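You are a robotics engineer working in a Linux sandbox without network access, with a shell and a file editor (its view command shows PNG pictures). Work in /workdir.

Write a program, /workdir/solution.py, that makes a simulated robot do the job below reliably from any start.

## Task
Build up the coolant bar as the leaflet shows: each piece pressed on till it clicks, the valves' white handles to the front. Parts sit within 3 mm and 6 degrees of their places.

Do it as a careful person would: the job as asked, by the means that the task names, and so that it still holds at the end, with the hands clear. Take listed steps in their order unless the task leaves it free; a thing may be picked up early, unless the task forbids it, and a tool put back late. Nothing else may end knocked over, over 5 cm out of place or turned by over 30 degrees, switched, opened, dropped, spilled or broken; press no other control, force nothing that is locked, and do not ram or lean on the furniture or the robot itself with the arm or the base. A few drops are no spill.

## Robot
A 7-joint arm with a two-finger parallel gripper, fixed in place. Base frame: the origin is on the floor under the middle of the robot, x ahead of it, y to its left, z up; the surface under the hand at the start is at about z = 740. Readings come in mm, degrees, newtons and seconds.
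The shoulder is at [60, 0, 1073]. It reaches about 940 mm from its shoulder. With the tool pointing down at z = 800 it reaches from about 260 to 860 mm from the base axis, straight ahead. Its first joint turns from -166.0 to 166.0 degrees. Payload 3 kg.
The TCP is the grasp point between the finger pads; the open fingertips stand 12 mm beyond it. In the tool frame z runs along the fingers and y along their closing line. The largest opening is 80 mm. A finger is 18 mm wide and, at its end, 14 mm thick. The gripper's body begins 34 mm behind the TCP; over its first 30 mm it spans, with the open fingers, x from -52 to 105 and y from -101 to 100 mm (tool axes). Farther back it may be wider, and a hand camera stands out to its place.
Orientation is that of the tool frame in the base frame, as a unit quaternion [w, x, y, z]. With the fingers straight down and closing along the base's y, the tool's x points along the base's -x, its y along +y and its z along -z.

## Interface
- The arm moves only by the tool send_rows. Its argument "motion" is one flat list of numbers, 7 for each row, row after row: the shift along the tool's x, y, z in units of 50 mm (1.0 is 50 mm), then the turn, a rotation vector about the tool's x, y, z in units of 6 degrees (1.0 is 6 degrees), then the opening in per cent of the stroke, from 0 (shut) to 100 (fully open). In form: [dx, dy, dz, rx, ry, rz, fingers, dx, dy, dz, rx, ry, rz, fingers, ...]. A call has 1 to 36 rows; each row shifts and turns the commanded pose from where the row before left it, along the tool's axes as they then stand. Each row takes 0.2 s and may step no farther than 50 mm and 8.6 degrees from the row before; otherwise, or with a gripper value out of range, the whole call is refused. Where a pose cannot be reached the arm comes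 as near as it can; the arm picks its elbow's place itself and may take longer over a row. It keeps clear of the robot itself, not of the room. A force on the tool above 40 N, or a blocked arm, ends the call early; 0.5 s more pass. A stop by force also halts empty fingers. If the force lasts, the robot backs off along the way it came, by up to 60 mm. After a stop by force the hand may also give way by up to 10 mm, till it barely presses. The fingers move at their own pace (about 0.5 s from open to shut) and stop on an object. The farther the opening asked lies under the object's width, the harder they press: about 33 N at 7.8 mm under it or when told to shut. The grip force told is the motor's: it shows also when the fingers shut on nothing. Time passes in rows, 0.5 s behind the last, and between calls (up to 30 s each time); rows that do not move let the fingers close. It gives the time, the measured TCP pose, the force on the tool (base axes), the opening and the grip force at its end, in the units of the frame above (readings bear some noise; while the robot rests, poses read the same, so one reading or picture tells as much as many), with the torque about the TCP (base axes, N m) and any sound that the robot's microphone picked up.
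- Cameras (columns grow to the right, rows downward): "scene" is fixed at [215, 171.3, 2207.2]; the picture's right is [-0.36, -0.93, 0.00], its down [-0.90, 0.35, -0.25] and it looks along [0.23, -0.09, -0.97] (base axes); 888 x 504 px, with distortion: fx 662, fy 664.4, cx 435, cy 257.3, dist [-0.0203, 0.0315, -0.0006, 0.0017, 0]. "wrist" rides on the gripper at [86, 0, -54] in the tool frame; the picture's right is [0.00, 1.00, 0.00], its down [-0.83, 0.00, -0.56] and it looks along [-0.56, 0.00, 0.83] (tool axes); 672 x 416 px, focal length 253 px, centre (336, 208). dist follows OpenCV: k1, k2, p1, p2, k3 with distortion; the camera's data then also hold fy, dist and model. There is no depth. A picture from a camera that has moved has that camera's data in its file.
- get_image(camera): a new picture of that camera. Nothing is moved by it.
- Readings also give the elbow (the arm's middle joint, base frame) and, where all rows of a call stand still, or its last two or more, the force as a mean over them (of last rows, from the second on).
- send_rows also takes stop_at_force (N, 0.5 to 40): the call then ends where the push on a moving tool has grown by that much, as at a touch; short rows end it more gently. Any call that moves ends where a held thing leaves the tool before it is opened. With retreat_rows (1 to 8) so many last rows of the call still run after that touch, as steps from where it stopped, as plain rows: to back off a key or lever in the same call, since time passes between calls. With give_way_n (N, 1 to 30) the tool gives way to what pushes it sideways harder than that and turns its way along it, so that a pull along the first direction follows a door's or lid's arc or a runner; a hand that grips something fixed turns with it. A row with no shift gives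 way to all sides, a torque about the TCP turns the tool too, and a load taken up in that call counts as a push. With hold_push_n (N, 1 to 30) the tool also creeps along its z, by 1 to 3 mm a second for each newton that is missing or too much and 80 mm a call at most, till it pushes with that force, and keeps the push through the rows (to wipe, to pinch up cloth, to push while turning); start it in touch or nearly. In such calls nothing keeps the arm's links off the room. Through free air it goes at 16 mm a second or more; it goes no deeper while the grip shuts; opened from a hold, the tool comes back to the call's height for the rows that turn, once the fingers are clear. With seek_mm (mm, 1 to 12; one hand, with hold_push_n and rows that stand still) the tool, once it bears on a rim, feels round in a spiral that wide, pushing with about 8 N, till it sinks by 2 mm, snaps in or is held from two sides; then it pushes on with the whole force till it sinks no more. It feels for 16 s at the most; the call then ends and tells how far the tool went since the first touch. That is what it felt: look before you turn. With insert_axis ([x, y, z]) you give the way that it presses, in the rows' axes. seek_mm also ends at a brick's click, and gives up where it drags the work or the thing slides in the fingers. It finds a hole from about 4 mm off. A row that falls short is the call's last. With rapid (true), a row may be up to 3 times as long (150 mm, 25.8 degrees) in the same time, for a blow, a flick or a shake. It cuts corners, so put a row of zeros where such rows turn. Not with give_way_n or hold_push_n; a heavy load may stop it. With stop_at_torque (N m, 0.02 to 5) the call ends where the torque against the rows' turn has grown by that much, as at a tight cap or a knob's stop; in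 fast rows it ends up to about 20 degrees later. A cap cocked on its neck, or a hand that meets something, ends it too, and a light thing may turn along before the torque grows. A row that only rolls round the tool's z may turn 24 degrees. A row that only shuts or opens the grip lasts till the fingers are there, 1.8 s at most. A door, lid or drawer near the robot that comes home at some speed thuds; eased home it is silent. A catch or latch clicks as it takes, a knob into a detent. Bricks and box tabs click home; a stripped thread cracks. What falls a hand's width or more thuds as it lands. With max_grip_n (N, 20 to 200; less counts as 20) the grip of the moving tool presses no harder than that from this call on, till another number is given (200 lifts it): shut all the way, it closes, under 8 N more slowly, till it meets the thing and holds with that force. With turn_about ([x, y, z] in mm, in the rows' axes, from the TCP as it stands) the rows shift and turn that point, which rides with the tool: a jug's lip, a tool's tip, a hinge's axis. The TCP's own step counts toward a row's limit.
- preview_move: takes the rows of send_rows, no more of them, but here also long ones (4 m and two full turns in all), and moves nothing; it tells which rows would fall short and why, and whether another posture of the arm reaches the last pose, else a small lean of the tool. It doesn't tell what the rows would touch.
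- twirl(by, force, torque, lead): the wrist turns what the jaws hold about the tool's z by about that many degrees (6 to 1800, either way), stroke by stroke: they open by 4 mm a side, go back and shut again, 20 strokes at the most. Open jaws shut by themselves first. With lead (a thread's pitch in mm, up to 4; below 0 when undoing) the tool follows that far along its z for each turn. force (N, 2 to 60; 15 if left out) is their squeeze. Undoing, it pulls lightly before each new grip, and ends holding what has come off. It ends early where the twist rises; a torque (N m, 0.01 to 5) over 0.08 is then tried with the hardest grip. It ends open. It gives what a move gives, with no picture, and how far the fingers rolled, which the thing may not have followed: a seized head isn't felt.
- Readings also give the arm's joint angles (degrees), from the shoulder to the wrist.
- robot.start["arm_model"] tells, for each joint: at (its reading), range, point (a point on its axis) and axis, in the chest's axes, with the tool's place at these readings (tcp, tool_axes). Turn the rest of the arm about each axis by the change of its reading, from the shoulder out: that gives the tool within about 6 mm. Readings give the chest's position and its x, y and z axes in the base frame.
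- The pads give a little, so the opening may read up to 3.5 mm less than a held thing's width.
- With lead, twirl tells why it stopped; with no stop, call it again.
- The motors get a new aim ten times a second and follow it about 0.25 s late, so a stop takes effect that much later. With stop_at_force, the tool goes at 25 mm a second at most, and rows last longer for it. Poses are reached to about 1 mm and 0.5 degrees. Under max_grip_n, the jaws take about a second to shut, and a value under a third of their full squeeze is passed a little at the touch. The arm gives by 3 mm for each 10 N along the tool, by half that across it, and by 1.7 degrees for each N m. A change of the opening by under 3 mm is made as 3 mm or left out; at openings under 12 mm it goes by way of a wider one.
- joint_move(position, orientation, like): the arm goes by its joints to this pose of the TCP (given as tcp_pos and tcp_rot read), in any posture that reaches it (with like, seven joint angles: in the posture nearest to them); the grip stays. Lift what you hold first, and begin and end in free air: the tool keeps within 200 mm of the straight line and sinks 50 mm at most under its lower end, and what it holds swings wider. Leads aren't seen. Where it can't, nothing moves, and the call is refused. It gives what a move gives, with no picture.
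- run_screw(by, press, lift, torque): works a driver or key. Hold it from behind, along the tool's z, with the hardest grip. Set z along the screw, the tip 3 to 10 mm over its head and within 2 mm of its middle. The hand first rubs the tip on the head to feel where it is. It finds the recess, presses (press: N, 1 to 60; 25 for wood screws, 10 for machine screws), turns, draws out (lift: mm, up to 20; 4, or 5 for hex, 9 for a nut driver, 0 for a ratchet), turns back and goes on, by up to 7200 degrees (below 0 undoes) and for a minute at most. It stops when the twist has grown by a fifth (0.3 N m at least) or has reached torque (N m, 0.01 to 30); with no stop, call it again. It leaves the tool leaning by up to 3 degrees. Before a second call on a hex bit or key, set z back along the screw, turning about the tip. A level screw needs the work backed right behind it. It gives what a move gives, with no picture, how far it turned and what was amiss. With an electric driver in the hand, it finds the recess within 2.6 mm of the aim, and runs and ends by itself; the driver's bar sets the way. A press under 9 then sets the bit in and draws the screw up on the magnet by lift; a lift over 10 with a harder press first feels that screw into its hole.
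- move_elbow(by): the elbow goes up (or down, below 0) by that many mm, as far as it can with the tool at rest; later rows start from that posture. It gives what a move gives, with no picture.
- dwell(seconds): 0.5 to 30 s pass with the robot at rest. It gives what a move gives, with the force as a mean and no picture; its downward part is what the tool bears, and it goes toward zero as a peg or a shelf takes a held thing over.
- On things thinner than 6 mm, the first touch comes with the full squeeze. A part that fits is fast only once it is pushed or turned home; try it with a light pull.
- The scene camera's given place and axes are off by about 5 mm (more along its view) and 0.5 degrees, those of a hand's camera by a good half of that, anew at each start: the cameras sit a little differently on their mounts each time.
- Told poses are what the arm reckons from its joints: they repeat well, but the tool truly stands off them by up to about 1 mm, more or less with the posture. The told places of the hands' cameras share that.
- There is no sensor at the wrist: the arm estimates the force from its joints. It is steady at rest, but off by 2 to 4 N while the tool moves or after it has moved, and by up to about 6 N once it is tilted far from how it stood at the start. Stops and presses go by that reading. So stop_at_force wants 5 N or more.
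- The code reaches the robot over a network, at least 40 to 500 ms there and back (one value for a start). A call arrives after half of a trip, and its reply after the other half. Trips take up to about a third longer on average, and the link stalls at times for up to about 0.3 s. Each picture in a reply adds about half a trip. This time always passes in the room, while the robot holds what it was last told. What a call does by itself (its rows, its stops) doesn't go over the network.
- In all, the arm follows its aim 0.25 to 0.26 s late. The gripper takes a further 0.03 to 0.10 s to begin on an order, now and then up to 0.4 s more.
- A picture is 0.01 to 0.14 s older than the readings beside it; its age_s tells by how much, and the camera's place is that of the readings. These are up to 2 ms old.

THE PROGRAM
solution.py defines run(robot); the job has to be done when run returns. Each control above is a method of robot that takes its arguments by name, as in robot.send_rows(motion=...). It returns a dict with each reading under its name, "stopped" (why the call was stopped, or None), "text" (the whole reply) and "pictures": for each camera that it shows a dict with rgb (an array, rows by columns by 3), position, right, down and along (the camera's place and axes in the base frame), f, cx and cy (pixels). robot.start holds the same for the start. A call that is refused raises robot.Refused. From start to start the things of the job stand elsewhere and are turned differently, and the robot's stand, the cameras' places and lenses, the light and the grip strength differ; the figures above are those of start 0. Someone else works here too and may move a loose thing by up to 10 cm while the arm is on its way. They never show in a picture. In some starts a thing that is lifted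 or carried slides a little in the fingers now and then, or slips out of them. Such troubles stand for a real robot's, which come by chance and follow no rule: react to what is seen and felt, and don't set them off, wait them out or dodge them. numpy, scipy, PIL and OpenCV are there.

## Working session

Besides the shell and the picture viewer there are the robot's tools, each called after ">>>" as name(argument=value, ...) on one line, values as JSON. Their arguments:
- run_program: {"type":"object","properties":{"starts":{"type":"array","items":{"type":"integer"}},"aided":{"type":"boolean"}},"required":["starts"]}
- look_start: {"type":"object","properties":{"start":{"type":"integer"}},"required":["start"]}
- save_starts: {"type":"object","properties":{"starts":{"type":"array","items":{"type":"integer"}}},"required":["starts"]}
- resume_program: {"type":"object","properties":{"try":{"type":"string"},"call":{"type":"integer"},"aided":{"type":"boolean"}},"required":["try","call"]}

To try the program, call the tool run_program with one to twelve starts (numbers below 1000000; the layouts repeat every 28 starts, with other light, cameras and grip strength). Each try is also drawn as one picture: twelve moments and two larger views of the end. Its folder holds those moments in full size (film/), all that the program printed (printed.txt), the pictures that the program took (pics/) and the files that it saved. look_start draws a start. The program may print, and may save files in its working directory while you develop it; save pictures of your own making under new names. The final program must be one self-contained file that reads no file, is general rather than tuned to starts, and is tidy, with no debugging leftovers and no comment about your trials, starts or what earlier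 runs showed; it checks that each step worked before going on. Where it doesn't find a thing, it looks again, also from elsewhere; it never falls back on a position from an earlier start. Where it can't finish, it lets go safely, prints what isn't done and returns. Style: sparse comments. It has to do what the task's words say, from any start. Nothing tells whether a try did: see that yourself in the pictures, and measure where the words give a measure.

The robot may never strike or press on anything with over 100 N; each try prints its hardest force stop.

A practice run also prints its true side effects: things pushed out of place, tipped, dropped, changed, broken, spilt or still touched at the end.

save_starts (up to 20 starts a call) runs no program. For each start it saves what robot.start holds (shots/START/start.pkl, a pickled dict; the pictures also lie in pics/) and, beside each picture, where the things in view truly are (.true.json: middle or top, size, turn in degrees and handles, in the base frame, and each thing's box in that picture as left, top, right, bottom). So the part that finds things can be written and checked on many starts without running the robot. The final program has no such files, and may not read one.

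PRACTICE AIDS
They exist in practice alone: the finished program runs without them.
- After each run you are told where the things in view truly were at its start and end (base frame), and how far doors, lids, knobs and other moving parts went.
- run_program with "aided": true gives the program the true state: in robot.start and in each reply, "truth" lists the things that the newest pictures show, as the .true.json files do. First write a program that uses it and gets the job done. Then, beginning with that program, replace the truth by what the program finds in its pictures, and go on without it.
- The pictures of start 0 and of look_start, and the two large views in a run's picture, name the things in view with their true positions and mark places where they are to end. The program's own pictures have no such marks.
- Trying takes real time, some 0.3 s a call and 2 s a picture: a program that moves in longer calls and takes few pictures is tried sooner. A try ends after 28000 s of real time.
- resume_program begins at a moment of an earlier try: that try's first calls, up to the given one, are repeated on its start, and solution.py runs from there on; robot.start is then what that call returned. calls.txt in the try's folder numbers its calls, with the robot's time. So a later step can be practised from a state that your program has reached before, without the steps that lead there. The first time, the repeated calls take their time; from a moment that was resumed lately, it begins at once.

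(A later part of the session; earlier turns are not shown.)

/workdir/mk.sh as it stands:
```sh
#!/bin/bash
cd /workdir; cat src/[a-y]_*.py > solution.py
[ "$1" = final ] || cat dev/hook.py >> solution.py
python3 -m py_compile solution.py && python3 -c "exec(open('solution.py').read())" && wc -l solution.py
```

```bash
cd /workdir && cat src/f_arm.py; sed -n 1,330p src/g_job.py
```

```text
# ---------------------------------------------------------------- moving

class Arm:
    """The latest readings, and the pose that the robot has been told to hold: its aim."""

    def __init__(self, robot):
        self.robot, self.opening, self.clicked = robot, 80.0, False
        self.read(robot.start)
        self.aim = self.T

    def read(self, reply):
        w, x, y, z = reply["tcp_rot"]
        self.T = pose(Rotation.from_quat([x, y, z, w]).as_matrix(), reply["tcp_pos"])
        self.q, self.force, self.width = np.array(reply["joint angles"]), np.array(reply["force"]), reply["width"]
        self.clicked |= any(row.startswith("heard") and "snap" in row for row in reply.get("text", "").splitlines())
        self.stopped = reply.get("stopped")
        if self.stopped:
            self.aim = self.T

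    def call(self, control, aim, **arguments):
        try:
            reply = getattr(self.robot, control)(**arguments)
        except self.robot.Refused as refusal:
            raise Trouble(f"a move was refused: {refusal}")
        self.aim = aim
        self.read(reply)
        if self.stopped and "stop_at_force" not in arguments:
            raise Trouble(f"a move was stopped: {self.stopped}")

    def send(self, path, **options):
        """Leads the aim along these poses."""
        for first in range(0, len(path), 36):
            part = path[first:first + 36]
            steps = inverse(np.concatenate([self.aim[None], part[:-1]])) @ part
            rows = np.column_stack([steps[:, :3, 3] / 50, rotvec(steps[:, :3, :3]) / 6,
                                    np.full(len(part), min(self.opening / 0.8, 100))])
            self.call("send_rows", part[-1], motion=rows.ravel().tolist(), **options)
            if self.stopped:
                return

    def aim_for(self, T):
        return pose(T[:3, :3] @ self.T[:3, :3].T @ self.aim[:3, :3], T[:3, 3] + self.aim[:3, 3] - self.T[:3, 3])

    def move(self, T, mm=20, **options):
        """Goes straight to T, by so many mm a row."""
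        self.send(line(self.aim, self.aim_for(T), mm, min(mm, 6)), **options)
        if not self.stopped and apart(self.T, T)[0] > 8:
            self.aim = self.T
            raise Trouble("the arm fell short")

    def settle(self, T, mm=12):
        for _ in range(3):
            self.move(T, mm)
            shift, rot = apart(self.T, T)
            if shift < 0.45 and rot < 0.35:
                break

    def grip(self, opening):
        if opening != self.opening:
            self.opening = opening
            self.send(np.array([self.aim] * 2))

    def travel(self, route):
        """Goes through these postures, in steps short enough to keep to the line between them."""
        for goal in route:
            count = int(np.ceil((np.abs(goal - self.q) / (45, 40, 45, 45, 60, 60, 75)).max()))
            for q in np.linspace(self.q, goal, count + 1)[1:]:
                T = tool_pose(q)
                x, y, z, w = Rotation.from_matrix(T[:3, :3]).as_quat().tolist()
                self.call("joint_move", T, position=T[:3, 3].tolist(), orientation=[w, x, y, z], like=q.tolist())
        self.call("dwell", self.aim, seconds=0.5)

    def press(self, home):
        """Pushes straight down toward a tool pose until there is a click, then takes the load off."""
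        free_aim, idle = self.aim_for(home), self.force[2]
        lead, height = np.zeros(6), self.T[2, 3] - home[2, 3]
        self.clicked = False
        while not self.clicked:
            push = self.force[2] - idle
            if push > 33 or self.T[2, 3] < home[2, 3] - 5 or height < -30:
                break
            height -= 2.5 if push < 10 else 1.5
            lead += 0.7 * np.r_[(home - self.T)[:2, 3], 0, rotvec(home[:3, :3] @ self.T[:3, :3].T)]
            lead = np.clip(lead, -0.6 - 0.15 * max(push, 0), 0.6 + 0.15 * max(push, 0))
            aim = pose(twist(lead)[:3, :3] @ free_aim[:3, :3], free_aim[:3, 3] + lead[:3] + height * EZ)
            self.send(line(self.aim, aim, 1.3))
        rest = self.T[2, 3] - home[2, 3] + 0.03 * (self.force[2] - idle)
        self.send(line(self.aim, shifted(free_aim, rest * EZ), 3))
        return self.clicked


# ---------------------------------------------------------------- the job

STACKS = {BLACK: ["cap"], RED: ["red valve", "long pipe", "jet"], GREEN: ["green valve", "short pipe", "fan"],
          YELLOW: ["yellow valve", "medium pipe", "rose"]}
STEPS = [["cap"], ["red valve", "green valve", "yellow valve"], ["short pipe", "medium pipe", "long pipe"],
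         ["fan", "rose", "jet"]]
PORT_OF = {name: port for port, stack in STACKS.items() for name in stack}

# Camera stations: mm ahead of the robot and left of the bar's middle, height, bearing and pitch.
OVERVIEW = [(430, -35, 1130, 0, 56), (430, 295, 1130, 15, 56), (720, 305, 1170, 190, 90), (720, -35, 1170, 180, 90),
            (720, -375, 1170, 170, 90), (430, -365, 1130, -15, 56)]
OUTSKIRTS = [(500, -600, 1130, -40, 70), (330, -250, 1130, -20, 85), (330, 0, 1130, 0, 85), (330, 250, 1130, 20, 85),
             (500, 550, 1130, 40, 70), (650, 150, 1130, 30, 56), (650, -200, 1130, -30, 56)]


@dataclass
class Load:
    name: str
    grip: np.ndarray
    width: float
    opening: float


class Job:
    def __init__(self, robot):
        self.robot, self.arm, self.lens, self.load = robot, Arm(robot), None, None
        self.bearing = bench_heading(robot.start["pictures"]["scene"])
        self.scene = Scene(self.bearing)
        self.things, self.mounted = self.scene.things, self.scene.mounted
        self.planner = Planner(self.scene, self.arm)
        self.shunned = {name: [] for name in PARTS}
        self.shifts, self.judged = dict.fromkeys(PARTS, 0), dict.fromkeys(PARTS, np.zeros(3))
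        self.unchecked, self.reviewed = [], False

    # ---- where things belong

    def place(self, name):
        stack = STACKS[PORT_OF[name]]
        rise = sum(PARTS[below].length - SEAT - 6.6 for below in stack[:stack.index(name)])
        return self.things["bar"].T @ pose(p=(PORTS[PORT_OF[name]], 0, PORT_HEIGHT + rise))

    def goals(self, name):
        period = {"valve": 360, "fan": 180}.get(kind(name), 15)
        return [(1.5 * (yaw % period > 0), self.place(name) @ pose(turn(EZ, yaw))) for yaw in range(0, 360, 15)]

    def stack(self, port):
        return [name for name in STACKS[port] if name in self.mounted]

    def righted(self, name, keep_spin=False):
        """The pose that a mounted part should have, at the height that it has."""
        T, place = self.things[name].T, self.place(name)
        R = swing(T[:3, 2], EZ) @ T[:3, :3]
        if keyed(name) and not keep_spin:
            flipped = name == "fan" and R[:, 0] @ place[:3, 0] < 0
            R = place[:3, :3] @ turn(EZ, 180 * flipped)
        ball = apply(T, SEAT * EZ)
        return pose(R, np.r_[place[:2, 3], ball[2] - SEAT])

    def misfit(self, name):
        """How far a mounted part is off its place, as a share of what is let pass."""
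        T, right, shape = self.things[name].T, self.righted(name), PARTS[name]
        awaits = kind(name) in ("valve", "pipe") and name == self.stack(PORT_OF[name])[-1]
        point = EZ * (shape.length - 6.6) if awaits else shape.middle
        offset = np.linalg.norm(apply(T, point) - apply(right, point))
        return max(offset / (1.4 if awaits else 1.7), apart(T, right)[1] / 3.4)

    # ---- moving and looking

    def travel(self, q):
        balls, bodies = hand(self.arm.width), self.scene.others()
        if self.load:
            balls = np.r_[balls, carried(inverse(self.load.grip), hull(PARTS[self.load.name]))]
        self.arm.travel(self.planner.route(self.arm.q, q, balls, bodies))

    def view(self):
        picture = self.robot.get_image(camera="wrist")["pictures"]["wrist"]
        self.lens = self.lens or Lens(picture["rgb"])
        return View(picture, self.arm.width, self.lens)

    def look(self, choices):
        """A picture from the first of these tool poses that is within easy reach, in a list; or none."""
        bodies = self.scene.others()
        for limit in (3, 14):
            for T in choices:
                if self.planner.room(carried(T[None], hand(80)), bodies, 20)[0] > 15:
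                    found = self.planner.posture(T, [], bodies)
                    if found and found[0] < limit:
                        self.travel(found[1])
                        return [self.view()]
        return []

    def tour(self, stations):
        bar, views = self.things["bar"].T, []
        for ahead, left, height, bearing, pitch in stations:
            spot = bar[:3, 1] * ahead + bar[:3, 0] * (bar[:3, 0] @ bar[:3, 3] - left)
            views += self.look([camera_at(spot * scale + height * EZ, heading(bar[:3, 1]) + bearing, pitch)
                                for scale in (1, 0.92, 0.84)])
        return views

    def find_bar(self):
        for aside in (0, 30, -30, 60, -60, 100, -100, 140, -140):
            bearing = self.bearing + aside
            views = self.look([camera_at(level(bearing) * 430 + 1130 * EZ, bearing, 56)])
            if views and self.scene.find_bar(views):
                self.scene.centre_on(heading(self.things["bar"].middle))
                return
        raise Trouble("the bar was not found")

    def calibrate(self, views):
        joints = [free(body) if name in PARTS else flat(body, 0.4) for name, body in self.things.items()]
        adjust(views, joints, self.scene.others(), (6, 4, 3, 2, 2), wobble=0.4, calibrate=True)
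        for view in views:
            view.mask_hand()

    def first_survey(self):
        self.find_bar()
        views = self.tour(OVERVIEW)
        self.scene.find_bar(views)
        self.scene.find_boards(views)
        self.calibrate(views)
        self.scene.find_all(views)
        top, back = apply(self.things["bar"].T, PORT_HEIGHT * EZ), heading(self.things["bar"].T[:3, 1])
        for bearing, pitch in ((-75, 56), (0, 30), (75, 56), (180, 80)):
            views += self.look([vantage(top, back + bearing + aside, pitch, distance)
                                for distance in (190, 240, 300) for aside in (0, 15, -15)])
        self.calibrate(views)
        self.survey(views)

    def survey(self, views=None):
        """Finds all loose things anew."""
        self.arm.grip(80)
        views = views or self.tour(OVERVIEW)
        if self.scene.find_all(views):
            self.scene.find_all(views + self.tour(OUTSKIRTS))

    # ---- the stacks on the bar

    def fit_stack(self, port, views, lift=0.3, spinning=tuple(PARTS)):
        """Fits a stack as a chain of ball joints, with the pictures tied to the bar. Returns each part's share."""
        names = self.stack(port)
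        bodies = [self.things[name] for name in names]
        joints = [([self.things["bar"]], pose(), np.zeros(6))]
        for i, name in enumerate(names):
            spread = np.array([0.03, 0.03, lift, 5, 5, 10 * (keyed(name) and name in spinning)])
            joints.append((bodies[i:], pose(p=apply(bodies[i].T, SEAT * EZ)), spread))
        return adjust(views, joints, self.scene.others(), (7, 5, 3, 2, 2), wobble=1.0)[1:]

    def rechain(self, port, views=()):
        """Seats each part of a stack on the ball below it; with views, at the tilt that they show."""
        ball = apply(self.things["bar"].T, (PORTS[port], 0, PORT_HEIGHT + SEAT))
        for name in self.stack(port):
            body = self.things[name]
            body.T = shifted(body.T, ball - apply(body.T, SEAT * EZ))
            if views:
                leans = corners(np.arange(-40, 41, 2.5), np.arange(-40, 41, 2.5), (0,))
                R = turn(leans + 1e-6 * EX, np.linalg.norm(leans, axis=1)) @ swing(body.T[:3, 2], EZ) @ body.T[:3, :3]
                body.T = seek(name, pose(R, ball - SEAT * R[:, :, 2]), views)
                if keyed(name):
                    spin(body, views)
            ball = apply(body.T, (body.shape.length - 6.6) * EZ)

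    def inspect(self, port):
        """Measures a stack from two sides. Parts that are not seated on it no longer count as mounted."""
        names = self.stack(port)
        top = apply(self.place(names[-1]), PARTS[names[-1]].length * EZ)
        span, back = top[2] - BENCH - 40, heading(self.things["bar"].T[:3, 1])
        self.arm.grip(80)
        views = []
        for side in np.array([1, -1]) * (np.sign(self.arm.T[:3, 0] @ self.things["bar"].T[:3, 0]) or 1):
            views += self.look([vantage(top - span * 0.4 * EZ, back + side * bearing, pitch, 125 + 0.45 * span + extra)
                                for extra in (0, 40, 90) for pitch in (36, 48) for bearing in (42, 28, 56)])
        if not views:
            raise Trouble("a stack could not be looked at")
        self.rechain(port)
        if min(self.fit_stack(port, views)) < 0.6:
            self.rechain(port, views)
            self.fit_stack(port, views)
        before = [self.things[name].T for name in names]
        shares = self.fit_stack(port, views, lift=4)
        loose = [share < 0.3 or self.things[name].T[2, 3] - T[2, 3] > 3.5 for name, share, T in zip(names, shares, before)]
        for name, T in zip(names, before):
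            self.things[name].T = T
        if any(loose):
            self.mounted -= set(names[loose.index(True):])
            raise Trouble(f"the {names[loose.index(True)]} is not seated")

    def straighten(self, name, keep_spin):
        """Steers the gripped part of a stack to its place, by sight."""
        body, port = self.things[name], PORT_OF[name]
        spinning = [name] if angle(self.arm.T[:3, 2], -EZ) < 50 else []
        for _ in range(3):
            view = self.view()
            if self.fit_stack(port, [view], spinning=spinning)[self.stack(port).index(name)] < 0.45:
                break
            right = self.righted(name, keep_spin)
            ends = np.outer((SEAT, body.shape.length), EZ)
            if np.linalg.norm(apply(right, ends) - apply(body.T, ends), axis=1).max() < 0.6 and apart(right, body.T)[1] < 1.2:
                break
            self.steer(name, right, view.shift)

    def steer(self, name, T, shift):
        body = self.things[name]
        goal = shifted(T @ inverse(body.T) @ shifted(self.arm.T, shift), -shift)
        self.arm.move(goal, 3)
        body.T = T
        names = self.stack(PORT_OF[name])
        if names.index(name):
            below = self.things[names[names.index(name) - 1]]
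            foot = apply(below.T, SEAT * EZ)
            below.T = turned(below.T, swing(below.T[:3, 2], apply(T, SEAT * EZ) - foot), foot)
        self.rechain(PORT_OF[name])

    def trim(self, name):
        """Grips a mounted part again and sets it right."""
        right, body = self.righted(name), self.things[name]
        plan = self.planner.plan(name, nudge=right @ inverse(body.T), shun=self.shunned[name])
        if plan is None:
            raise Trouble(f"the {name} can't be reached to set it right")
        self.shunned[name].append(plan.start.T)
        self.arm.grip(plan.opening)
        self.travel(plan.start.back)
        self.arm.move(backed(plan.start.T, NEAR))
        shift = self.anchor(self.view(), PORT_OF[name])
        self.close_on(name, plan, shift)
        self.steer(name, right, shift)
        self.straighten(name, False)
        self.let_go(plan.opening)

    def true_up(self, port):
        for tries in range(7 * bool(self.stack(port))):
            self.inspect(port)
            askew = [name for name in self.stack(port) if self.misfit(name) > (1 if tries < 3 else 1.25)]
            if not askew or tries == 6:
                return
            self.trim(askew[0])

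    def anchor(self, view, port):
        """How far the hand truly is off its told place, judged by the bar and a stack on it."""
        bodies = [self.things[name] for name in ["bar"] + self.stack(port)]
        others = self.scene.others()
        if self.load:
            others.append(Body(PARTS[self.load.name], view.tool @ inverse(self.load.grip)))
        adjust([view], [(bodies, pose(), np.zeros(6))], others, (6, 4, 3, 2), wobble=0.7)
        return view.shift

    # ---- taking and putting

    def reach(self, T, name):
        self.arm.settle(backed(T, 24))
        self.arm.move(T, 5, stop_at_force=10)
        if apart(self.arm.T, T)[0] > 3:
            raise Trouble(f"the fingers met something on their way to the {name}")

    def close_on(self, name, plan, shift=np.zeros(3)):
        arm = self.arm
        arm.grip(plan.opening)
        self.reach(shifted(plan.start.T, -shift), name)
        arm.grip(0)
        if abs(arm.width - plan.width + 0.5) > 2.8:
            self.let_go(plan.opening)
            raise Trouble(f"the grip missed the {name}")

    def let_go(self, opening):
        self.arm.grip(opening)
        self.load = None
        self.arm.move(backed(self.arm.T, 25), 8)
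        self.arm.move(backed(self.arm.T, FAR - 25))

    def watch(self, name, plan):
        """Two pictures on the way in, to check a loose part and its neighbours."""
        self.arm.grip(plan.opening)
        self.travel(plan.start.back)
        views, middle = [], self.things[name].middle
        for distance in (FAR, NEAR):
            if views:
                self.arm.move(backed(plan.start.T, distance))
            views.append(self.view())
            if self.scene.disturbed(views[-1], middle):
                raise Trouble("something has been moved")
        self.scene.find_parts([name], views, middle)
        if name not in self.things:
            raise Trouble(f"the {name} is not where it was")
        self.scene.ground(name, views)

    def take(self, name, plan, goals):
        """Picks a part up. Returns False if, seen from close by, it can't be taken to these goals."""
        for _ in range(3):
            self.watch(name, plan)
            earlier, plan = plan, self.planner.plan(name, goals, like=plan.start.T, shun=self.shunned[name])
            shift, rot = apart(plan.start.T, earlier.start.T) if plan else (np.inf, np.inf)
            if shift < 16 and rot < 20:
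                break
            self.arm.move(backed(earlier.start.T, FAR))
            if plan is None:
                return False
        else:
            raise Trouble(f"the {name} could not be made out")
        self.shunned[name].append(plan.start.T)
        self.arm.move(backed(plan.start.T, NEAR))
        self.close_on(name, plan)
        self.load = Load(name, plan.grip, plan.width, plan.opening)
        del self.things[name]
        self.arm.move(shifted(self.arm.T, LIFT * EZ), 10)
        return True

    def in_hand(self, view):
        """Where the tool is in the held part's frame."""
        load, tool = self.load, view.tool
        if self.arm.width < load.width - 7:
            raise Trouble(f"the {load.name} has slipped out")
        held, pads = tool @ inverse(load.grip), backed(tool, -4)

        def fit(T):
            body = Body(PARTS[load.name], T)
            joint = [body], pads, np.array([1, 0.3, 1, 0.3, 2, 0.3])
            return adjust([view], [joint], self.scene.others(), (10, 7, 5, 3, 2, 2))[0], body.T

        share, T = fit(held)
        if share < 0.55:
            slides = np.array([twist((x, 0, z, 0, tilt, 0)) for x, z, tilt in
                               corners(np.arange(-12, 13, 3), np.arange(-9, 13, 3), np.arange(-50, 51, 5))])
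            other_share, other = fit(seek(load.name, pads @ slides @ inverse(pads) @ held, [view]))
            T = other if other_share > max(share + 0.2, 0.55) else T if share > 0.3 else held
        if np.linalg.norm(apply(inverse(held), pads[:3, 3])) < 20 and apart(T, held)[1] < 9:
            T = shifted(held, apply(T, SEAT * EZ) - apply(held, SEAT * EZ))
        return inverse(T) @ tool

    def holds_fast(self, view):
```

```bash
cd /workdir && sed -n 330,530p src/g_job.py; cat dev/hook.py dev/lg.sh
```

```text
    def holds_fast(self, view):
        """Measures the part in the hand anew, and tells whether it still sits about as it did."""
        before, self.load.grip = self.load.grip, self.in_hand(view)
        shift, rot = apart(self.load.grip, before)
        return shift < 3.5 and rot < 5

    def carry(self, goals):
        """Brings the held part over one of these goals, and returns that."""
        load = self.load
        for _ in range(3):
            stance = self.planner.landing(load.name, load.grip, load.width, load.opening, goals)
            if stance is None:
                break
            self.travel(stance.up)
            goal = stance.T @ inverse(load.grip)
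            if self.holds_fast(self.view()):
                return goal
        raise Trouble(f"the {load.name} can't be set down as it is held")

    def mount(self):
        """Presses the held part onto its ball."""
        arm, load, name = self.arm, self.load, self.load.name
        port = PORT_OF[name]
        for _ in range(3):
            home = self.carry(self.goals(name))
            for body in (self.things[below] for below in self.stack(port)[-1:]):
                home = pose(home[:3, :3], apply(body.T, (body.shape.length - 6.6) * EZ) - SEAT * EZ)
            arm.move(shifted(home @ load.grip, 24 * EZ), 12)
            view = self.view()
            if self.holds_fast(view):
                break
            arm.move(shifted(arm.T, (LIFT - 24) * EZ), 12)
        else:
            raise Trouble(f"the {name} keeps sliding in the fingers")
        T = shifted(home @ load.grip, -self.anchor(view, port))
        self.unchecked.append(port)
        arm.settle(shifted(T, 13 * EZ), 6)
        if not arm.press(T):
            raise Trouble(f"the {name} did not click")
        self.things[name] = Body(PARTS[name], home)
        self.mounted.add(name)
        self.load, self.shunned[name] = None, []
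        self.straighten(name, apart(home, self.righted(name))[1] > 10)
        self.let_go(load.opening)

    def park(self):
        """Puts the held part down on a free stretch of the bench."""
        arm, load = self.arm, self.load
        goal = self.carry(self.planner.parking(load.name, load.grip))
        arm.move(shifted(goal @ load.grip, 12 * EZ), 10)
        arm.move(goal @ load.grip, 3, stop_at_force=7)
        self.things[load.name] = Body(PARTS[load.name], arm.T @ inverse(load.grip))
        self.shunned[load.name] = []
        self.let_go(load.opening)

    def relocate(self, name):
        """Lifts a part to a free stretch of the bench. Returns whether there was a way to try."""
        goals = self.planner.parking(name)
        plan = self.planner.plan(name, goals, shun=self.shunned[name])
        if plan and self.take(name, plan, goals):
            self.park()
        return plan is not None

    def push(self, name):
        """Pushes a part out of a corner. Returns whether there was a way to try."""
        arm, plan = self.arm, self.planner.shove(name)
        if plan:
            self.watch(name, plan)
            arm.move(backed(plan.start.T, FAR))
            plan = self.planner.shove(name)
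        if plan is None:
            return False
        self.travel(plan.start.back)
        self.reach(plan.start.T, name)
        arm.move(plan.end.T, 4, stop_at_force=9)
        arm.move(shifted(arm.T, 2 * unit((plan.start.T - plan.end.T)[:3, 3])))
        self.let_go(0)
        self.survey()
        return True

    def loosen(self, names):
        """Makes one of these parts easier to take: by lifting it, by pushing it, or by clearing a neighbour away."""
        loose = [name for name in PARTS if name in self.things and name not in self.mounted]
        beside = [other for other in loose for name in names if other not in names
                  and self.things[other].distance(self.things[name].middle[None])[0] < 70]
        for way, choice in ((self.relocate, names), (self.push, names), (self.relocate, beside)):
            for name in choice:
                if self.shifts[name] < 6 and way(name):
                    self.shifts[name] += 1
                    return True
        return False

    # ---- the order of work

    def outlook(self, name):
        """A planner for the bench as it will be when this part's turn comes."""
        scene, order = copy.copy(self.scene), list(itertools.chain(*STEPS))
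        scene.things = {**self.things, **{n: Body(PARTS[n], self.place(n)) for n in order[:order.index(name)]}}
        return Planner(scene, self.arm)

    def clear_ahead(self, name):
        """Moves a part now if the stacks would later stand in the way of taking it."""
        later = self.outlook(name)
        plan = later.plan(name, self.goals(name))
        if self.shifts[name] < 4 and (plan is None or plan.cost > 14):
            self.shifts[name] += 1
            if self.relocate(name) or not (plan or later.plan(name, later.parking(name))) and self.push(name):
                return
        self.judged[name] = self.things[name].middle

    def advance(self, names):
        """Mounts one of these parts, or makes one of them easier to take."""
        for name in names:
            plan = self.planner.plan(name, self.goals(name), shun=self.shunned[name])
            if plan:
                if self.take(name, plan, self.goals(name)):
                    self.mount()
                else:
                    self.loosen([name])
                return
        if not self.loosen(names):
            raise Trouble(f"the {names[0]} can't be reached")

    def proceed(self):
        """Does the next thing that is to be done. Returns False if there is none."""
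        waiting = [[name for name in step if name not in self.mounted] for step in STEPS]
        loose = list(itertools.chain(*waiting))
        unjudged = [name for name in loose if name in self.things
                    and np.linalg.norm(self.things[name].middle - self.judged[name]) > 8]
        if "bar" not in self.things:
            self.first_survey()
        elif self.unchecked:
            self.true_up(self.unchecked[0])
            del self.unchecked[0]
        elif unjudged:
            self.clear_ahead(unjudged[0])
        elif loose:
            due = next(step for step in waiting if step)
            if not any(name in self.things for name in due):
                raise Trouble(f"the {due[0]} was not found")
            self.advance([name for name in due if name in self.things])
        elif not self.reviewed:
            self.unchecked, self.reviewed = list(STACKS), True
        else:
            return False
        return True

    def withdraw(self):
        """Gets the hand out into free air by the clearest way, and empties it."""
        arm, load, bodies = self.arm, self.load, self.scene.others()
        if load and arm.width > load.width - 7:
            arm.move(shifted(arm.T, 30 * EZ), 6, stop_at_force=25)
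            self.park()
            return
        self.load = None
        if arm.opening == 0 and arm.width > 3:
            arm.grip(min(arm.width + 9, 80))
        balls, back = hand(arm.width), -arm.T[:3, 2]
        if self.planner.room(carried(arm.T[None], hand(80)), bodies, 30)[0] < 25:
            paths = [line(arm.T, shifted(arm.T, 70 * unit(way)), 7) for way in (back, EZ, back + EZ, back + 0.3 * EZ)]
            rooms = [self.planner.room(carried(path, balls), bodies, 15).sum() - 100 * (follow(arm.q, path) is None)
                     for path in paths]
            arm.move(paths[int(np.argmax(rooms))][-1], 6, stop_at_force=20)

    def recover(self):
        self.withdraw()
        if "bar" in self.things:
            self.survey()

    def build(self):
        troubles, shaken = 0, False
        while troubles < 16:
            try:
                if shaken:
                    self.recover()
                    shaken = False
                elif not self.proceed():
                    break
            except Trouble as trouble:
                print(f"Trying again: {trouble}.")
                troubles, shaken = troubles + 1, True
        self.finish()

    def finish(self):
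        """Leaves the hand empty and clear, and tells what isn't done."""
        try:
            self.withdraw()
            if "bar" in self.things:
                self.tour(OVERVIEW[:1])
        except Trouble as trouble:
            print(f"The hand could not be drawn back: {trouble}.")
        faults = [f"the {name} is not on" for name in PARTS if name not in self.mounted]
        faults += [f"the {name} sits askew" for name in self.mounted if self.misfit(name) > 1.6]
        faults += [f"the {STACKS[port][0]}'s stack is unchecked" for port in self.unchecked]
        print("Not done: " + ", ".join(faults) + "." if faults else "The coolant bar is built.")


def run(robot):
    Job(robot).build()


# DEV HOOK
import pickle as _pk, time as _tm, traceback as _tb, os as _os
np.set_printoptions(precision=1, suppress=True, linewidth=200)
_TN = {'cap': 'blanking cap', 'jet': 'jet nozzle', 'fan': 'fan nozzle', 'rose': 'rose nozzle', **{f'{c} pipe': f'{c} jointed pipe' for c in ('long', 'short', 'medium')}}
class _D: log = None; truth = {}; t = 0; n = 0; depth = 0; calls = 0; job = None
def _log(*a): print(f'{_D.t:6.0f} c{_D.calls}', ' ' * _D.depth, *a, file=_D.log, flush=True)
class _Proxy:
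    def __init__(s, r): s._r = r; s.start = r.start; s.Refused = r.Refused
    def __getattr__(s, k):
        f = getattr(s._r, k)
        def g(**a):
            o = f(**a); _D.calls += 1; _D.t = o.get('time', _D.t)
            if k == 'get_image':
                _D.truth = {t['name']: t for t in o.get('truth', [])}; _D.n += 1; j = _D.job
                p = dict(o['pictures']['wrist']); p['rgb'] = cv2.imencode('.png', p['rgb'], [cv2.IMWRITE_PNG_COMPRESSION, 1])[1]
                _pk.dump(dict(pic=p, truth=_D.truth, width=j.arm.width, q=j.arm.q, things={n: b.T for n, b in j.things.items()}, mounted=set(j.mounted),
                              load=j.load and vars(j.load), lens=j.lens and vars(j.lens)), open(f'v{_D.n:03d}.pkl', 'wb'))
            else:
                h = [l for l in o['text'].splitlines() if l.startswith('heard')]
                if o.get('stopped') or h or _D.verbose: _log(k, 'stopped', o.get('stopped'), h, np.array(o['tcp_pos']) - _D.ref, o['force'], o['width'])
            return o
        return g
_D.verbose = False; _D.ref = np.zeros(3)
def _vs(name, T):
    t = _D.truth.get(_TN.get(name, name))
    if t is None: return ''
    P = PARTS[name].points; e = apply(T, (P.min(0) + P.max(0)) / 2) - t['centre']
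    return f'err {e} tilt {angle(T[:3, 2], EZ):.1f}/{t["tilt"]}' + (f' yaw {wrap(heading(T[:3, 0]) - t["yaw"]):.0f}' if keyed(name) and t['tilt'] < 30 else '')
def _stk(j, port):
    B = inverse(j.things['bar'].T); out = []
    for n in j.stack(port):
        T = B @ j.things[n].T; top = apply(T, EZ * (PARTS[n].length - 6.6)) - (PORTS[port], 0, 0); t = _D.truth.get(_TN.get(n, n))
        out.append(f'{n[:3]} top{top[:2]} lean{np.degrees(T[:2, 2])}' + (f' yaw{heading(T[:3, 0]):.0f}' if keyed(n) else '') + f' m{j.misfit(n):.1f} ' + _vs(n, j.things[n].T))
    return ' | '.join(out)
def _wrap(cls, name, before=None, after=None):
    f = getattr(cls, name, None)
    if f is None: return
    def g(s, *a, **k):
        if before: _log(name, before(s, *a, **k))
        _D.depth += bool(before); t0 = _tm.process_time()
        try: r = f(s, *a, **k)
        except Trouble as e:
            if before: _log(name, 'TROUBLE', e)
            raise
        finally: _D.depth -= bool(before)
        _D.cpu = _tm.process_time() - t0
        if after: _log(name + ' ->', after(s, r, *a, **k))
        return r
    setattr(cls, name, g)
def _pl(s, p, name, *a, **k):
    if p is None: return f'{name} None {_D.cpu:.0f}s'
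    return f'{name} c{p.cost:.1f}({p.start.cost:.1f},{p.end.cost:.1f}) lean{np.degrees(np.arctan2(p.grip[2, 0], -p.grip[2, 2])):.0f} z{p.grip[2, 3]:.0f} w{p.width:.0f}/{p.opening:.0f} tilt{angle(p.start.T[:3, 2], -EZ):.0f} {_D.cpu:.0f}s'
def _pr(s, home): _D.verbose = True; _D.ref = home[:3, 3]; return f'tilt {angle(home[:3, 2], -EZ):.0f} dir {home[:2, 2]} q {s.q.round().astype(int)} idle {s.force}'
def _pe(s, r, home): _D.verbose = False; _D.ref = np.zeros(3); return f'{r} rot {rotvec(s.T[:3, :3] @ home[:3, :3].T)}'
def _ih(s, g, v):
    d = inverse(g) @ s.load.grip
    return f'v{_D.n} moved {d[:3, 3]} {rotvec(d[:3, :3])} ' + _vs(s.load.name, v.tool @ inverse(g))
_wrap(Planner, 'plan', after=_pl); _wrap(Arm, 'press', _pr, _pe)
for _n in ('take', 'trim', 'relocate', 'true_up', 'push'): _wrap(Job, _n, lambda s, n, *a, **k: n)
for _n in ('mount', 'park', 'first_survey', 'recover', 'loosen', 'withdraw'): _wrap(Job, _n, lambda s, *a: ' '.join(map(str, a)))
_wrap(Job, 'survey', lambda s, *a: '', lambda s, r, *a: f'v{_D.n} eye {s.lens.error * (1, 1, 1, 100, 100, 100)} missing {[n for n in PARTS if n not in s.things]} {_D.cpu:.0f}s')
_wrap(Job, 'watch', after=lambda s, r, n, *a: f'v{_D.n} ' + _vs(n, s.things[n].T))
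_wrap(Job, 'close_on', after=lambda s, r, *a: f'w {s.arm.width} F {s.arm.force}')
_wrap(Job, 'in_hand', after=_ih); _wrap(Job, 'anchor', after=lambda s, r, *a: r)
_wrap(Job, 'fit_stack', after=lambda s, r, port, views, lift=0.3, **k: f'v{_D.n} n{len(views)} sh{(np.array(r) * 100).astype(int)} shift{views[-1].shift} ' + (_stk(s, port) if lift < 1 else ''))
_wrap(Planner, 'shove', after=lambda s, p, n: p and f'{p.start.T[:3, 3]} to {p.end.T[:3, 3]} tilt {angle(p.start.T[:3, 2], -EZ):.0f} {_D.cpu:.0f}s')
_init = Job.__init__
def _ini(s, r): _D.job = s; _init(s, r)
Job.__init__ = _ini
_run = run
def run(robot):
    _D.log = open('log.txt', 'w')
    try: _run(_Proxy(robot))
    except Exception: _log(_tb.format_exc()); print(_tb.format_exc()[-500:])
    j = _D.job; _log('END', sorted(j.mounted)); print('t', _D.t, 'mounted', len(j.mounted))
    _pk.dump(dict(heaps=j.scene.heaps, bench=j.scene.bench, g0=j.scene.grid[0, 0], things={n: b.T for n, b in j.things.items()}), open('scene.pkl', 'wb'))
#!/bin/bash
# lg.sh run start [-v]
f=/workdir/runs/$1_start$2/log.txt
grep -v '^  *File\|^    [a-z~^ ]*[~^]\|Traceback\|^    [a-z]\|^$' $f | if [ "$3" = -v ]; then cat; else grep -v 'send_rows stopped None \[\]'; fi | sed 's/  */ /g; s/\[ /[/g; s/ \]/]/g; s/; the commanded pose is now the measured one//'
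```

```bash
cd /workdir && ./mk.sh && cat dev/t_find.py | head -40 && cat dev/t_push.py
```

```text
2006 solution.py
exec(open('/workdir/dev/lib.py').read())
TN={'cap':'blanking cap','jet':'jet nozzle','fan':'fan nozzle','rose':'rose nozzle',**{f'{c} pipe':f'{c} jointed pipe' for c in ('long','short','medium')}}
def centre(b):
    P=b.shape.points; return apply(b.T,(P.min(0)+P.max(0))/2)
def compare(sc,T,tol=3):
    out=[];E=[]
    for n in list(PARTS)+list(BOARDS):
        t=T.get(TN.get(n,n))
        if n not in sc.things: out.append(f'{n} MISSING'); continue
        if t is None: continue
        b=sc.things[n]; e=centre(b)-t['centre']; tl=angle(b.T[:3,2],EZ)-t['tilt']; E.append(e)
        ye=wrap(heading(b.T[:3,0])-t['yaw']) if 'valve' in n and t['tilt']==0 and 'board' not in n else 0
        if np.linalg.norm(e)>tol or abs(tl)>5 or abs(ye)>6: out.append(f'{n} {e} t{tl:.0f} y{ye:.0f}')
    return f'mean {np.mean(E,0)} sd {np.std(E,0)} '+'; '.join(out)
if __name__=='__main__':
  for s in map(int,sys.argv[1:]) if sys.argv[1:] else SURVEYED:
    S,T=survey_data(s); t0=time.time()
    lens=Lens(S[1]['pictures']['wrist']['rgb']); mk=lambda:[View(o['pictures']['wrist'],80,lens) for o in S[1:]]
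    V=mk(); sc=Scene(bench_heading(S[0]['pictures']['scene']))
    if not sc.find_bar(V): print(s,'no bar'); continue
    sc.find_boards(V); t1=time.time()
    adjust(V,[flat(b,.5) for b in sc.others()],sc.others(),wobble=.4,calibrate=True); V=mk()
    miss=sc.find_all(V); t2=time.time()
    sh=adjust(V,[flat(b,.5) if n not in PARTS else free(b) for n,b in sc.things.items()],sc.others(),(3,2,2),wobble=.4,calibrate=True)
    print(s,f'{t1-t0:.0f}+{t2-t1:.0f}+{time.time()-t2:.0f}s share {np.mean(sh):.2f} eye',lens.error[:3],np.round(lens.error[3:]*100),compare(sc,T),[f is not None for _,_,f in sc.heaps],flush=True)
    pickle.dump(({n:b.T for n,b in sc.things.items()},lens.error,sc.heaps,sc.bench,sc.grid[0,0]),open(f'/workdir/v/sc{s}.pkl','wb'))
    if len(sys.argv)==2:
        m=np.zeros(sc.bench.shape+(3,),np.uint8); m[sc.bench]=(90,130,170)
        for d,h,_ in sc.heaps: m[d<0]=(255,255,255) if h>900 else (0,0,255)
        m[sc.footprint(sc.others(),0)]=(0,200,0)
        ims=[overlay(v,sc.others(),1.5) for v in V]; ims[0][:430,:430]=m[::-1,::-1]; tile(ims,2)
exec(open('/workdir/dev/t_plan.py').read().split("if __name__=='__main__':\n  for s in map")[0])
ims=[]
for s,n in ((4,'fan'),(6,'fan'),(8,'cap'),(11,'medium pipe'),(12,'jet'),(8,'jet'),(14,'jet'),(9,'fan')):
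    sc=load(s); b=sc.things[n]; B=inverse(sc.things['bar'].T); c=apply(B,b.middle); pl=Planner(sc,FakeArm)
    t0=time.time(); r=pl.plan(n,pl.parking(n)); t1=time.time(); p=pl.shove(n); t2=time.time()
    im=np.full((400,400,3),(90,130,170),np.uint8); P=[]
    px=lambda X:((apply(B,X)[:,:2]-c[:2])*(1.5,-1.5)+200).astype(np.int32)
    for k,o in sc.things.items():
        for col,V in o.shape.pieces: X=apply(o.T,V); P.append((X[:,2].max(),col,X))
    for z,col,X in sorted(P,key=lambda p:p[0]):
        h=cv2.convexHull(px(X)); cv2.fillConvexPoly(im,h,tuple(map(int,PAL[col])) if col!=OTHER else (150,150,150)); cv2.polylines(im,[h],True,(60,60,60))
    txt=f'{s} {n} reloc {r and round(r.cost,1)} {t1-t0:.0f}+{t2-t1:.0f}s'
    if p:
        for T in (p.start.T,p.end.T): cv2.polylines(im,[cv2.convexHull(px(apply(T,block(9,14,0,12))))],True,(0,0,255),2)
        a,e=(apply(T,8*EZ)*(1,1,0) for T in (p.start.T,p.end.T)); L=np.linalg.norm(e-a)
        M=pushed(apply(b.T,PROBES[n][0]),a[None],unit(e-a)[None],np.arange(4,L+1,4))[0,-1]; b.T=M@b.T
        for col,V in b.shape.pieces: cv2.polylines(im,[cv2.convexHull(px(apply(b.T,V)))],True,(255,255,255),1)
        r=pl.plan(n,pl.parking(n)); txt+=f' tilt{angle(p.start.T[:3,2],-EZ):.0f} z{p.start.T[2,3]:.0f} ->{r and round(r.cost,1)}'
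    cv2.putText(im,txt,(4,14),0,.42,(255,255,0),1); ims.append(im)
tile(ims,4)
```

>>> run_program(starts=[0,4,6,7], aided=true)

```text
start 0: the program ran to its end; ended at 1212 s after 824 calls; force stops 0; side effects: none; picture: runs/013_start0/film.png
truly, at the start (base frame, mm): blanking cap middle [696.0, 179.0, 752.0], turned -42.0 degrees; red valve middle [638.0, 367.0, 781.0], turned -77.0 degrees; green valve middle [480.0, 258.0, 750.0], turned 73.0 degrees; yellow valve middle [655.0, 291.0, 781.0], turned -65.0 degrees; long jointed pipe middle [705.0, -330.0, 823.0], turned -82.0 degrees; short jointed pipe middle [797.0, -378.0, 753.0], turned -61.0 degrees; medium jointed pipe middle [632.0, 31.0, 789.0], turned 129.0 degrees; jet nozzle middle [730.0, 2.0, 749.0], turned 16.0 degrees; fan nozzle middle [562.0, -346.0, 750.0], turned 105.0 degrees; rose nozzle middle [690.0, -174.0, 759.0], turned 39.0 degrees; pipe board middle [666.0, -335.0, 751.0], turned -82.0 degrees
truly, at the end (base frame, mm): blanking cap middle [595.0, 33.0, 803.0], turned 82.0 degrees; red valve middle [587.0, 98.0, 819.0], turned -91.0 degrees; green valve middle [587.0, -33.0, 820.0], turned -90.0 degrees; yellow valve middle [587.0, -97.0, 819.0], turned -91.0 degrees; long jointed pipe middle [595.0, 98.0, 906.0], turned 95.0 degrees; short jointed pipe middle [595.0, -33.0, 864.0], turned 147.0 degrees; medium jointed pipe middle [595.0, -97.0, 885.0], turned 120.0 degrees; jet nozzle middle [596.0, 97.0, 989.0], turned -45.0 degrees; fan nozzle middle [595.0, -33.0, 902.0], turned 90.0 degrees; rose nozzle middle [595.0, -97.0, 940.0], turned 174.0 degrees
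Trying again: a move was refused: it found no way there; nothing moved.
The coolant bar is built.
t 1211.9 mounted 10

start 4: the program ran to its end; ended at 2182 s after 1104 calls; force stops 0; side effects: none; picture: runs/013_start4/film.png
truly, at the start (base frame, mm): blanking cap middle [303.0, 841.0, 752.0], turned 125.0 degrees; red valve middle [357.0, 728.0, 781.0], turned -41.0 degrees; green valve middle [214.0, 596.0, 750.0], turned -161.0 degrees; yellow valve middle [416.0, 677.0, 781.0], turned -29.0 degrees; long jointed pipe middle [798.0, 282.0, 823.0], turned -54.0 degrees; short jointed pipe middle [726.0, 442.0, 753.0], turned -31.0 degrees; medium jointed pipe middle [507.0, 363.0, 753.0], turned 113.0 degrees; jet nozzle middle [656.0, 177.0, 749.0], turned 67.0 degrees; fan nozzle middle [491.0, 428.0, 750.0], turned -124.0 degrees; rose nozzle middle [626.0, 396.0, 759.0], turned -13.0 degrees; pipe board middle [765.0, 259.0, 751.0], turned -54.0 degrees
truly, at the end (base frame, mm): blanking cap middle [468.0, 514.0, 803.0], turned 92.0 degrees; red valve middle [417.0, 555.0, 819.0], turned -43.0 degrees; green valve middle [509.0, 463.0, 820.0], turned -48.0 degrees; yellow valve middle [554.0, 417.0, 819.0], turned -46.0 degrees; long jointed pipe middle [422.0, 560.0, 906.0], turned 142.0 degrees; short jointed pipe middle [515.0, 469.0, 864.0], turned -48.0 degrees; medium jointed pipe middle [560.0, 422.0, 885.0], turned -86.0 degrees; jet nozzle middle [422.0, 560.0, 990.0], turned -12.0 degrees; fan nozzle middle [515.0, 469.0, 904.0], turned 135.0 degrees; rose nozzle middle [560.0, 422.0, 941.0], turned -133.0 degrees
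Trying again: the cap can't be reached.
Trying again: the cap can't be reached.
Trying again: the cap can't be reached.
Trying again: a move was refused: it found no way there; nothing moved.
The coolant bar is built.
t 2180.6 mounted 10

start 6: the program ran to its end; ended at 2138 s after 1366 calls; force stops 0; side effects: cb fan is still touched; picture: runs/013_start6/film.png
truly, at the start (base frame, mm): blanking cap middle [607.0, -397.0, 752.0], turned 163.0 degrees; red valve middle [629.0, -306.0, 765.0], turned 103.0 degrees; green valve middle [474.0, -183.0, 750.0], turned 149.0 degrees; yellow valve middle [566.0, -355.0, 781.0], turned -137.0 degrees; long jointed pipe middle [170.0, -634.0, 823.0], turned -133.0 degrees; short jointed pipe middle [50.0, -552.0, 753.0], turned 149.0 degrees; medium jointed pipe middle [329.0, -361.0, 753.0], turned 114.0 degrees; jet nozzle middle [224.0, -522.0, 749.0], turned 132.0 degrees; fan nozzle middle [397.0, -518.0, 750.0], turned -88.0 degrees; rose nozzle middle [279.0, -586.0, 759.0], turned -124.0 degrees; pipe board middle [141.0, -606.0, 751.0], turned -133.0 degrees
truly, at the end (base frame, mm): blanking cap middle [408.0, -433.0, 803.0], turned 178.0 degrees; red valve middle [448.0, -382.0, 819.0], turned -133.0 degrees; green valve middle [356.0, -474.0, 820.0], turned -133.0 degrees; yellow valve middle [311.0, -520.0, 819.0], turned -135.0 degrees; long jointed pipe middle [453.0, -388.0, 906.0], turned 60.0 degrees; short jointed pipe middle [362.0, -479.0, 864.0], turned -76.0 degrees; medium jointed pipe middle [316.0, -526.0, 885.0], turned 178.0 degrees; jet nozzle middle [453.0, -388.0, 990.0], turned -135.0 degrees; rose nozzle middle [316.0, -526.0, 940.0], turned 125.0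 degrees; pipe board middle [141.0, -606.0, 751.0], turned -133.0 degrees; valve board middle [583.0, -307.0, 751.0], turned -149.0 degrees
Trying again: the fan is not where it was.
Trying again: the fingers met something on their way to the red valve.
Trying again: the green valve did not click.
Trying again: the arm fell short.
Trying again: the arm fell short.
Trying again: a move was stopped: the held thing left the tool; the commanded pose is now the measured one.
Trying again: the fan was not found.
Trying again: the fan was not found.
Trying again: the fan was not found.
Trying again: the fan was not found.
Trying again: the fan was not found.
Trying again: the fan was not found.
Trying again: the fan was not found.
Trying again: the fan was not found.
Trying again: the fan was not found.
Trying again: the fan was not found.
Not done: the fan is not on.
t 2137.4 mounted 9

start 7: the program ran to its end; ended at 1102 s after 769 calls; force stops 0; side effects: none; picture: runs/013_start7/film.png
truly, at the start (base frame, mm): blanking cap middle [367.0, 725.0, 752.0], turned 81.0 degrees; red valve middle [88.0, 791.0, 781.0], turned -22.0 degrees; green valve middle [127.0, 689.0, 781.0], turned -34.0 degrees; yellow valve middle [160.0, 762.0, 781.0], turned -10.0 degrees; long jointed pipe middle [702.0, 412.0, 823.0], turned -47.0 degrees; short jointed pipe middle [734.0, 263.0, 753.0], turned -55.0 degrees; medium jointed pipe middle [542.0, 529.0, 753.0], turned 108.0 degrees; jet nozzle middle [632.0, 570.0, 749.0], turned 26.0 degrees; fan nozzle middle [503.0, 297.0, 750.0], turned -76.0 degrees; rose nozzle middle [812.0, 354.0, 755.0], turned 64.0 degrees; valve board middle [111.0, 747.0, 751.0], turned -22.0 degrees
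truly, at the end (base frame, mm): blanking cap middle [362.0, 620.0, 803.0], turned -14.0 degrees; red valve middle [311.0, 661.0, 819.0], turned -45.0 degrees; green valve middle [403.0, 569.0, 820.0], turned -46.0 degrees; yellow valve middle [448.0, 523.0, 819.0], turned -46.0 degrees; long jointed pipe middle [316.0, 666.0, 906.0], turned 91.0 degrees; short jointed pipe middle [409.0, 575.0, 864.0], turned -30.0 degrees; medium jointed pipe middle [454.0, 528.0, 885.0], turned -64.0 degrees; jet nozzle middle [316.0, 666.0, 990.0], turned -15.0 degrees; fan nozzle middle [409.0, 576.0, 902.0], turned 132.0 degrees; rose nozzle middle [454.0, 528.0, 941.0], turned 172.0 degrees
The coolant bar is built.
t 1101.5 mounted 10
```

```bash
cd /workdir && dev/lg.sh 013 4 | grep -E 'plan|TROUBLE|survey ->|stopped st|shove|relocate|push|park|loosen|recover' | cut -c1-170 | head -120
```

```text
 104 c46 survey -> v11 eye [1. -0.9 -3.2 -22.8 15. 2.6] missing [] 36s
 104 c46 plan -> cap c7.4(3.3,0.9) lean-30 z18 w25/36 tilt29 9s
 104 c46 plan -> red valve c2.0(0.8,0.7) lean-15 z34 w22/33 tilt15 4s
 104 c46 plan -> green valve c6.9(0.9,3.1) lean-53 z12 w25/36 tilt41 2s
 104 c46 plan -> yellow valve c1.8(0.9,0.7) lean0 z31 w22/33 tilt0 4s
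 104 c46 plan -> short pipe c8.2(1.9,1.5) lean-83 z29 w25/36 tilt10 5s
 104 c46 plan -> medium pipe c5.8(0.4,1.2) lean-75 z9 w25/36 tilt17 2s
 104 c46 plan -> long pipe c2.2(0.9,0.4) lean0 z117 w25/36 tilt0 6s
 104 c46 plan -> fan None 0s
 104 c46 relocate fan
 104 c46 plan -> fan None 0s
 104 c46 plan -> fan None 1s
 104 c46 push fan
 104 c46 shove -> [531.2 403.4 755.5] to [423. 471.8 755.5] tilt 0 6s
 145 c53 shove -> [519.2 399.6 764.4] to [454. 458.7 764.4] tilt 36 7s
 224 c92 survey -> v19 eye [1. -0.9 -3.2 -22.8 15. 2.6] missing [] 23s
 224 c92 plan -> fan None 0s
 224 c92 relocate fan
 224 c92 plan -> fan None 0s
 224 c92 plan -> fan None 1s
 224 c92 push fan
 224 c92 shove -> [472. 461.3 755.5] to [363.7 529.6 755.5] tilt 0 7s
 271 c100 shove -> [460.9 464.1 759.4] to [368.6 520.2 759.4] tilt 18 7s
 350 c137 survey -> v27 eye [1. -0.9 -3.2 -22.8 15. 2.6] missing [] 23s
 350 c137 plan -> fan None 0s
 350 c137 relocate fan
 350 c137 plan -> fan c6.8(0.6,1.4) lean-120 z2 w25/36 tilt18 1s
 382 c143 plan -> fan c9.2(0.5,2.2) lean-105 z4 w25/31 tilt15 1s
 397 c151 park 
 411 c158 send_rows stopped stopped in row 4: the force on the tool changed by as much as was asked; the commanded pose now lies on the row's line, as far along as the to
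 416 c161 plan -> fan c7.4(2.1,2.7) lean-53 z10 w25/36 tilt51 3s
 416 c161 plan -> rose None 0s
 416 c161 relocate rose
 416 c161 plan -> rose None 0s
 416 c161 plan -> rose None 1s
 416 c161 push rose
 416 c161 shove -> [594.8 396. 763.1] to [642.7 392.5 763.1] tilt 12 5s
 444 c171 shove -> [594.8 403. 770.2] to [641.3 391.4 770.2] tilt 18 3s
 509 c206 survey -> v38 eye [1. -0.9 -3.2 -22.8 15. 2.6] missing [] 16s
 509 c206 plan -> rose None 0s
 509 c206 relocate rose
 509 c206 plan -> rose c8.3(1.6,1.5) lean135 z0 w25/36 tilt44 0s
 538 c213 plan -> rose c8.7(1.1,1.6) lean-112 z3 w25/36 tilt67 1s
 555 c222 plan -> rose c7.0(1.3,1.3) lean-112 z3 w25/36 tilt67 0s
 567 c229 park 
 589 c240 plan -> rose c3.8(1.2,0.8) lean-60 z36 w33/44 tilt22 4s
 589 c240 plan -> jet c4.4(0.6,0.9) lean-60 z10 w25/36 tilt44 2s
 589 c240 plan -> cap None 8s
 589 c240 loosen ['cap']
 589 c240 relocate cap
 589 c240 plan -> cap None 9s
 589 c240 push cap
 589 c240 shove -> None
 589 c240 recover 
 665 c266 survey -> v49 eye [1. -0.9 -3.2 -22.8 15. 2.6] missing [] 20s
 665 c266 plan -> cap None 9s
 665 c266 loosen ['cap']
 665 c266 relocate cap
 665 c266 plan -> cap None 7s
 665 c266 push cap
 665 c266 shove -> None
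 665 c266 recover 
 736 c289 survey -> v55 eye [1. -0.9 -3.2 -22.8 15. 2.6] missing [] 12s
 736 c289 plan -> cap None 7s
 736 c289 loosen ['cap']
 736 c289 relocate cap
 736 c289 plan -> cap None 6s
 736 c289 push cap
 736 c289 shove -> None
 736 c289 recover 
 806 c312 survey -> v61 eye [1. -0.9 -3.2 -22.8 15. 2.6] missing [] 18s
 806 c312 plan -> cap c9.8(5.7,0.8) lean-22 z28 w20/31 tilt26 7s
 842 c319 plan -> cap c4.1(2.6,0.8) lean-30 z18 w25/36 tilt29 5s
 909 c360 plan -> red valve c1.9(0.8,0.6) lean-15 z31 w22/33 tilt15 4s
 925 c367 plan -> red valve c-0.4(0.8,0.5) lean-7 z31 w22/33 tilt7 3s
 994 c413 plan -> green valve c5.4(0.8,1.8) lean-53 z12 w25/36 tilt42 0s
 1007 c421 plan -> green valve c4.0(1.1,2.1) lean-53 z12 w25/36 tilt39 0s
 1072 c462 plan -> green valve c0.6(0.4,0.4) lean0 z31 w22/33 tilt3 5s
 1117 c488 plan -> yellow valve c1.5(0.7,0.6) lean0 z31 w22/33 tilt1 3s
 1131 c495 plan -> yellow valve c-0.7(0.6,0.5) lean0 z31 w22/33 tilt1 2s
 1195 c536 plan -> short pipe c8.2(1.5,2.0) lean-82 z29 w25/36 tilt11 4s
 1210 c544 plan -> short pipe c6.1(1.3,2.2) lean-83 z29 w25/36 tilt10 2s
 1226 c552 mount TROUBLE a move was refused: it found no way there; nothing moved
 1226 c552 recover 
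 1228 c553 park 
 1245 c561 send_rows stopped stopped in row 4: the force on the tool changed by as much as was asked; the commanded pose now lies on the row's line, as far along as the t
 1294 c589 survey -> v106 eye [1. -0.9 -3.2 -22.8 15. 2.6] missing [] 7s
 1294 c589 plan -> short pipe c4.7(1.3,0.6) lean-53 z33 w25/36 tilt38 1s
 1294 c589 plan -> short pipe c4.7(1.3,0.7) lean-53 z33 w25/36 tilt38 1s
 1316 c597 plan -> short pipe c2.7(1.0,0.8) lean-53 z33 w25/36 tilt38 1s
 1383 c639 plan -> medium pipe c6.1(0.5,1.3) lean-90 z28 w25/36 tilt0 2s
 1399 c647 plan -> medium pipe c3.4(0.3,0.8) lean-90 z28 w25/36 tilt0 1s
 1474 c694 plan -> medium pipe c0.8(0.3,0.3) lean0 z74 w25/36 tilt1 5s
 1517 c719 plan -> long pipe c2.4(0.9,0.6) lean0 z117 w25/36 tilt0 7s
 1536 c727 plan -> long pipe c0.2(0.8,0.6) lean0 z117 w25/36 tilt0 5s
 1604 c767 plan -> fan c7.5(1.9,2.8) lean-53 z10 w25/36 tilt51 2s
 1618 c774 plan -> fan c5.9(1.6,3.8) lean-60 z8 w25/36 tilt50 2s
 1699 c825 plan -> short pipe c4.2(1.9,1.9) lean-53 z30 w25/36 tilt49 7s
 1758 c858 plan -> short pipe c5.2(2.8,2.8) lean-53 z8 w25/36 tilt53 8s
 1823 c892 plan -> fan c5.9(1.7,1.7) lean68 z9 w25/36 tilt39 7s
 1877 c919 plan -> fan c0.6(0.5,0.5) lean0 z37 w8/19 tilt2 2s
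 1920 c946 plan -> fan c0.4(0.3,0.3) lean-7 z37 w8/19 tilt1 2s
 1958 c967 plan -> rose c3.9(1.3,0.8) lean-60 z35 w33/44 tilt22 4s
 1974 c974 plan -> rose c1.8(1.3,0.8) lean-53 z37 w33/44 tilt30 1s
 2042 c1017 plan -> jet c4.9(0.6,1.4) lean-60 z9 w25/36 tilt44 1s
 2058 c1026 plan -> jet c2.5(0.4,1.3) lean-68 z9 w25/36 tilt43 1s
```

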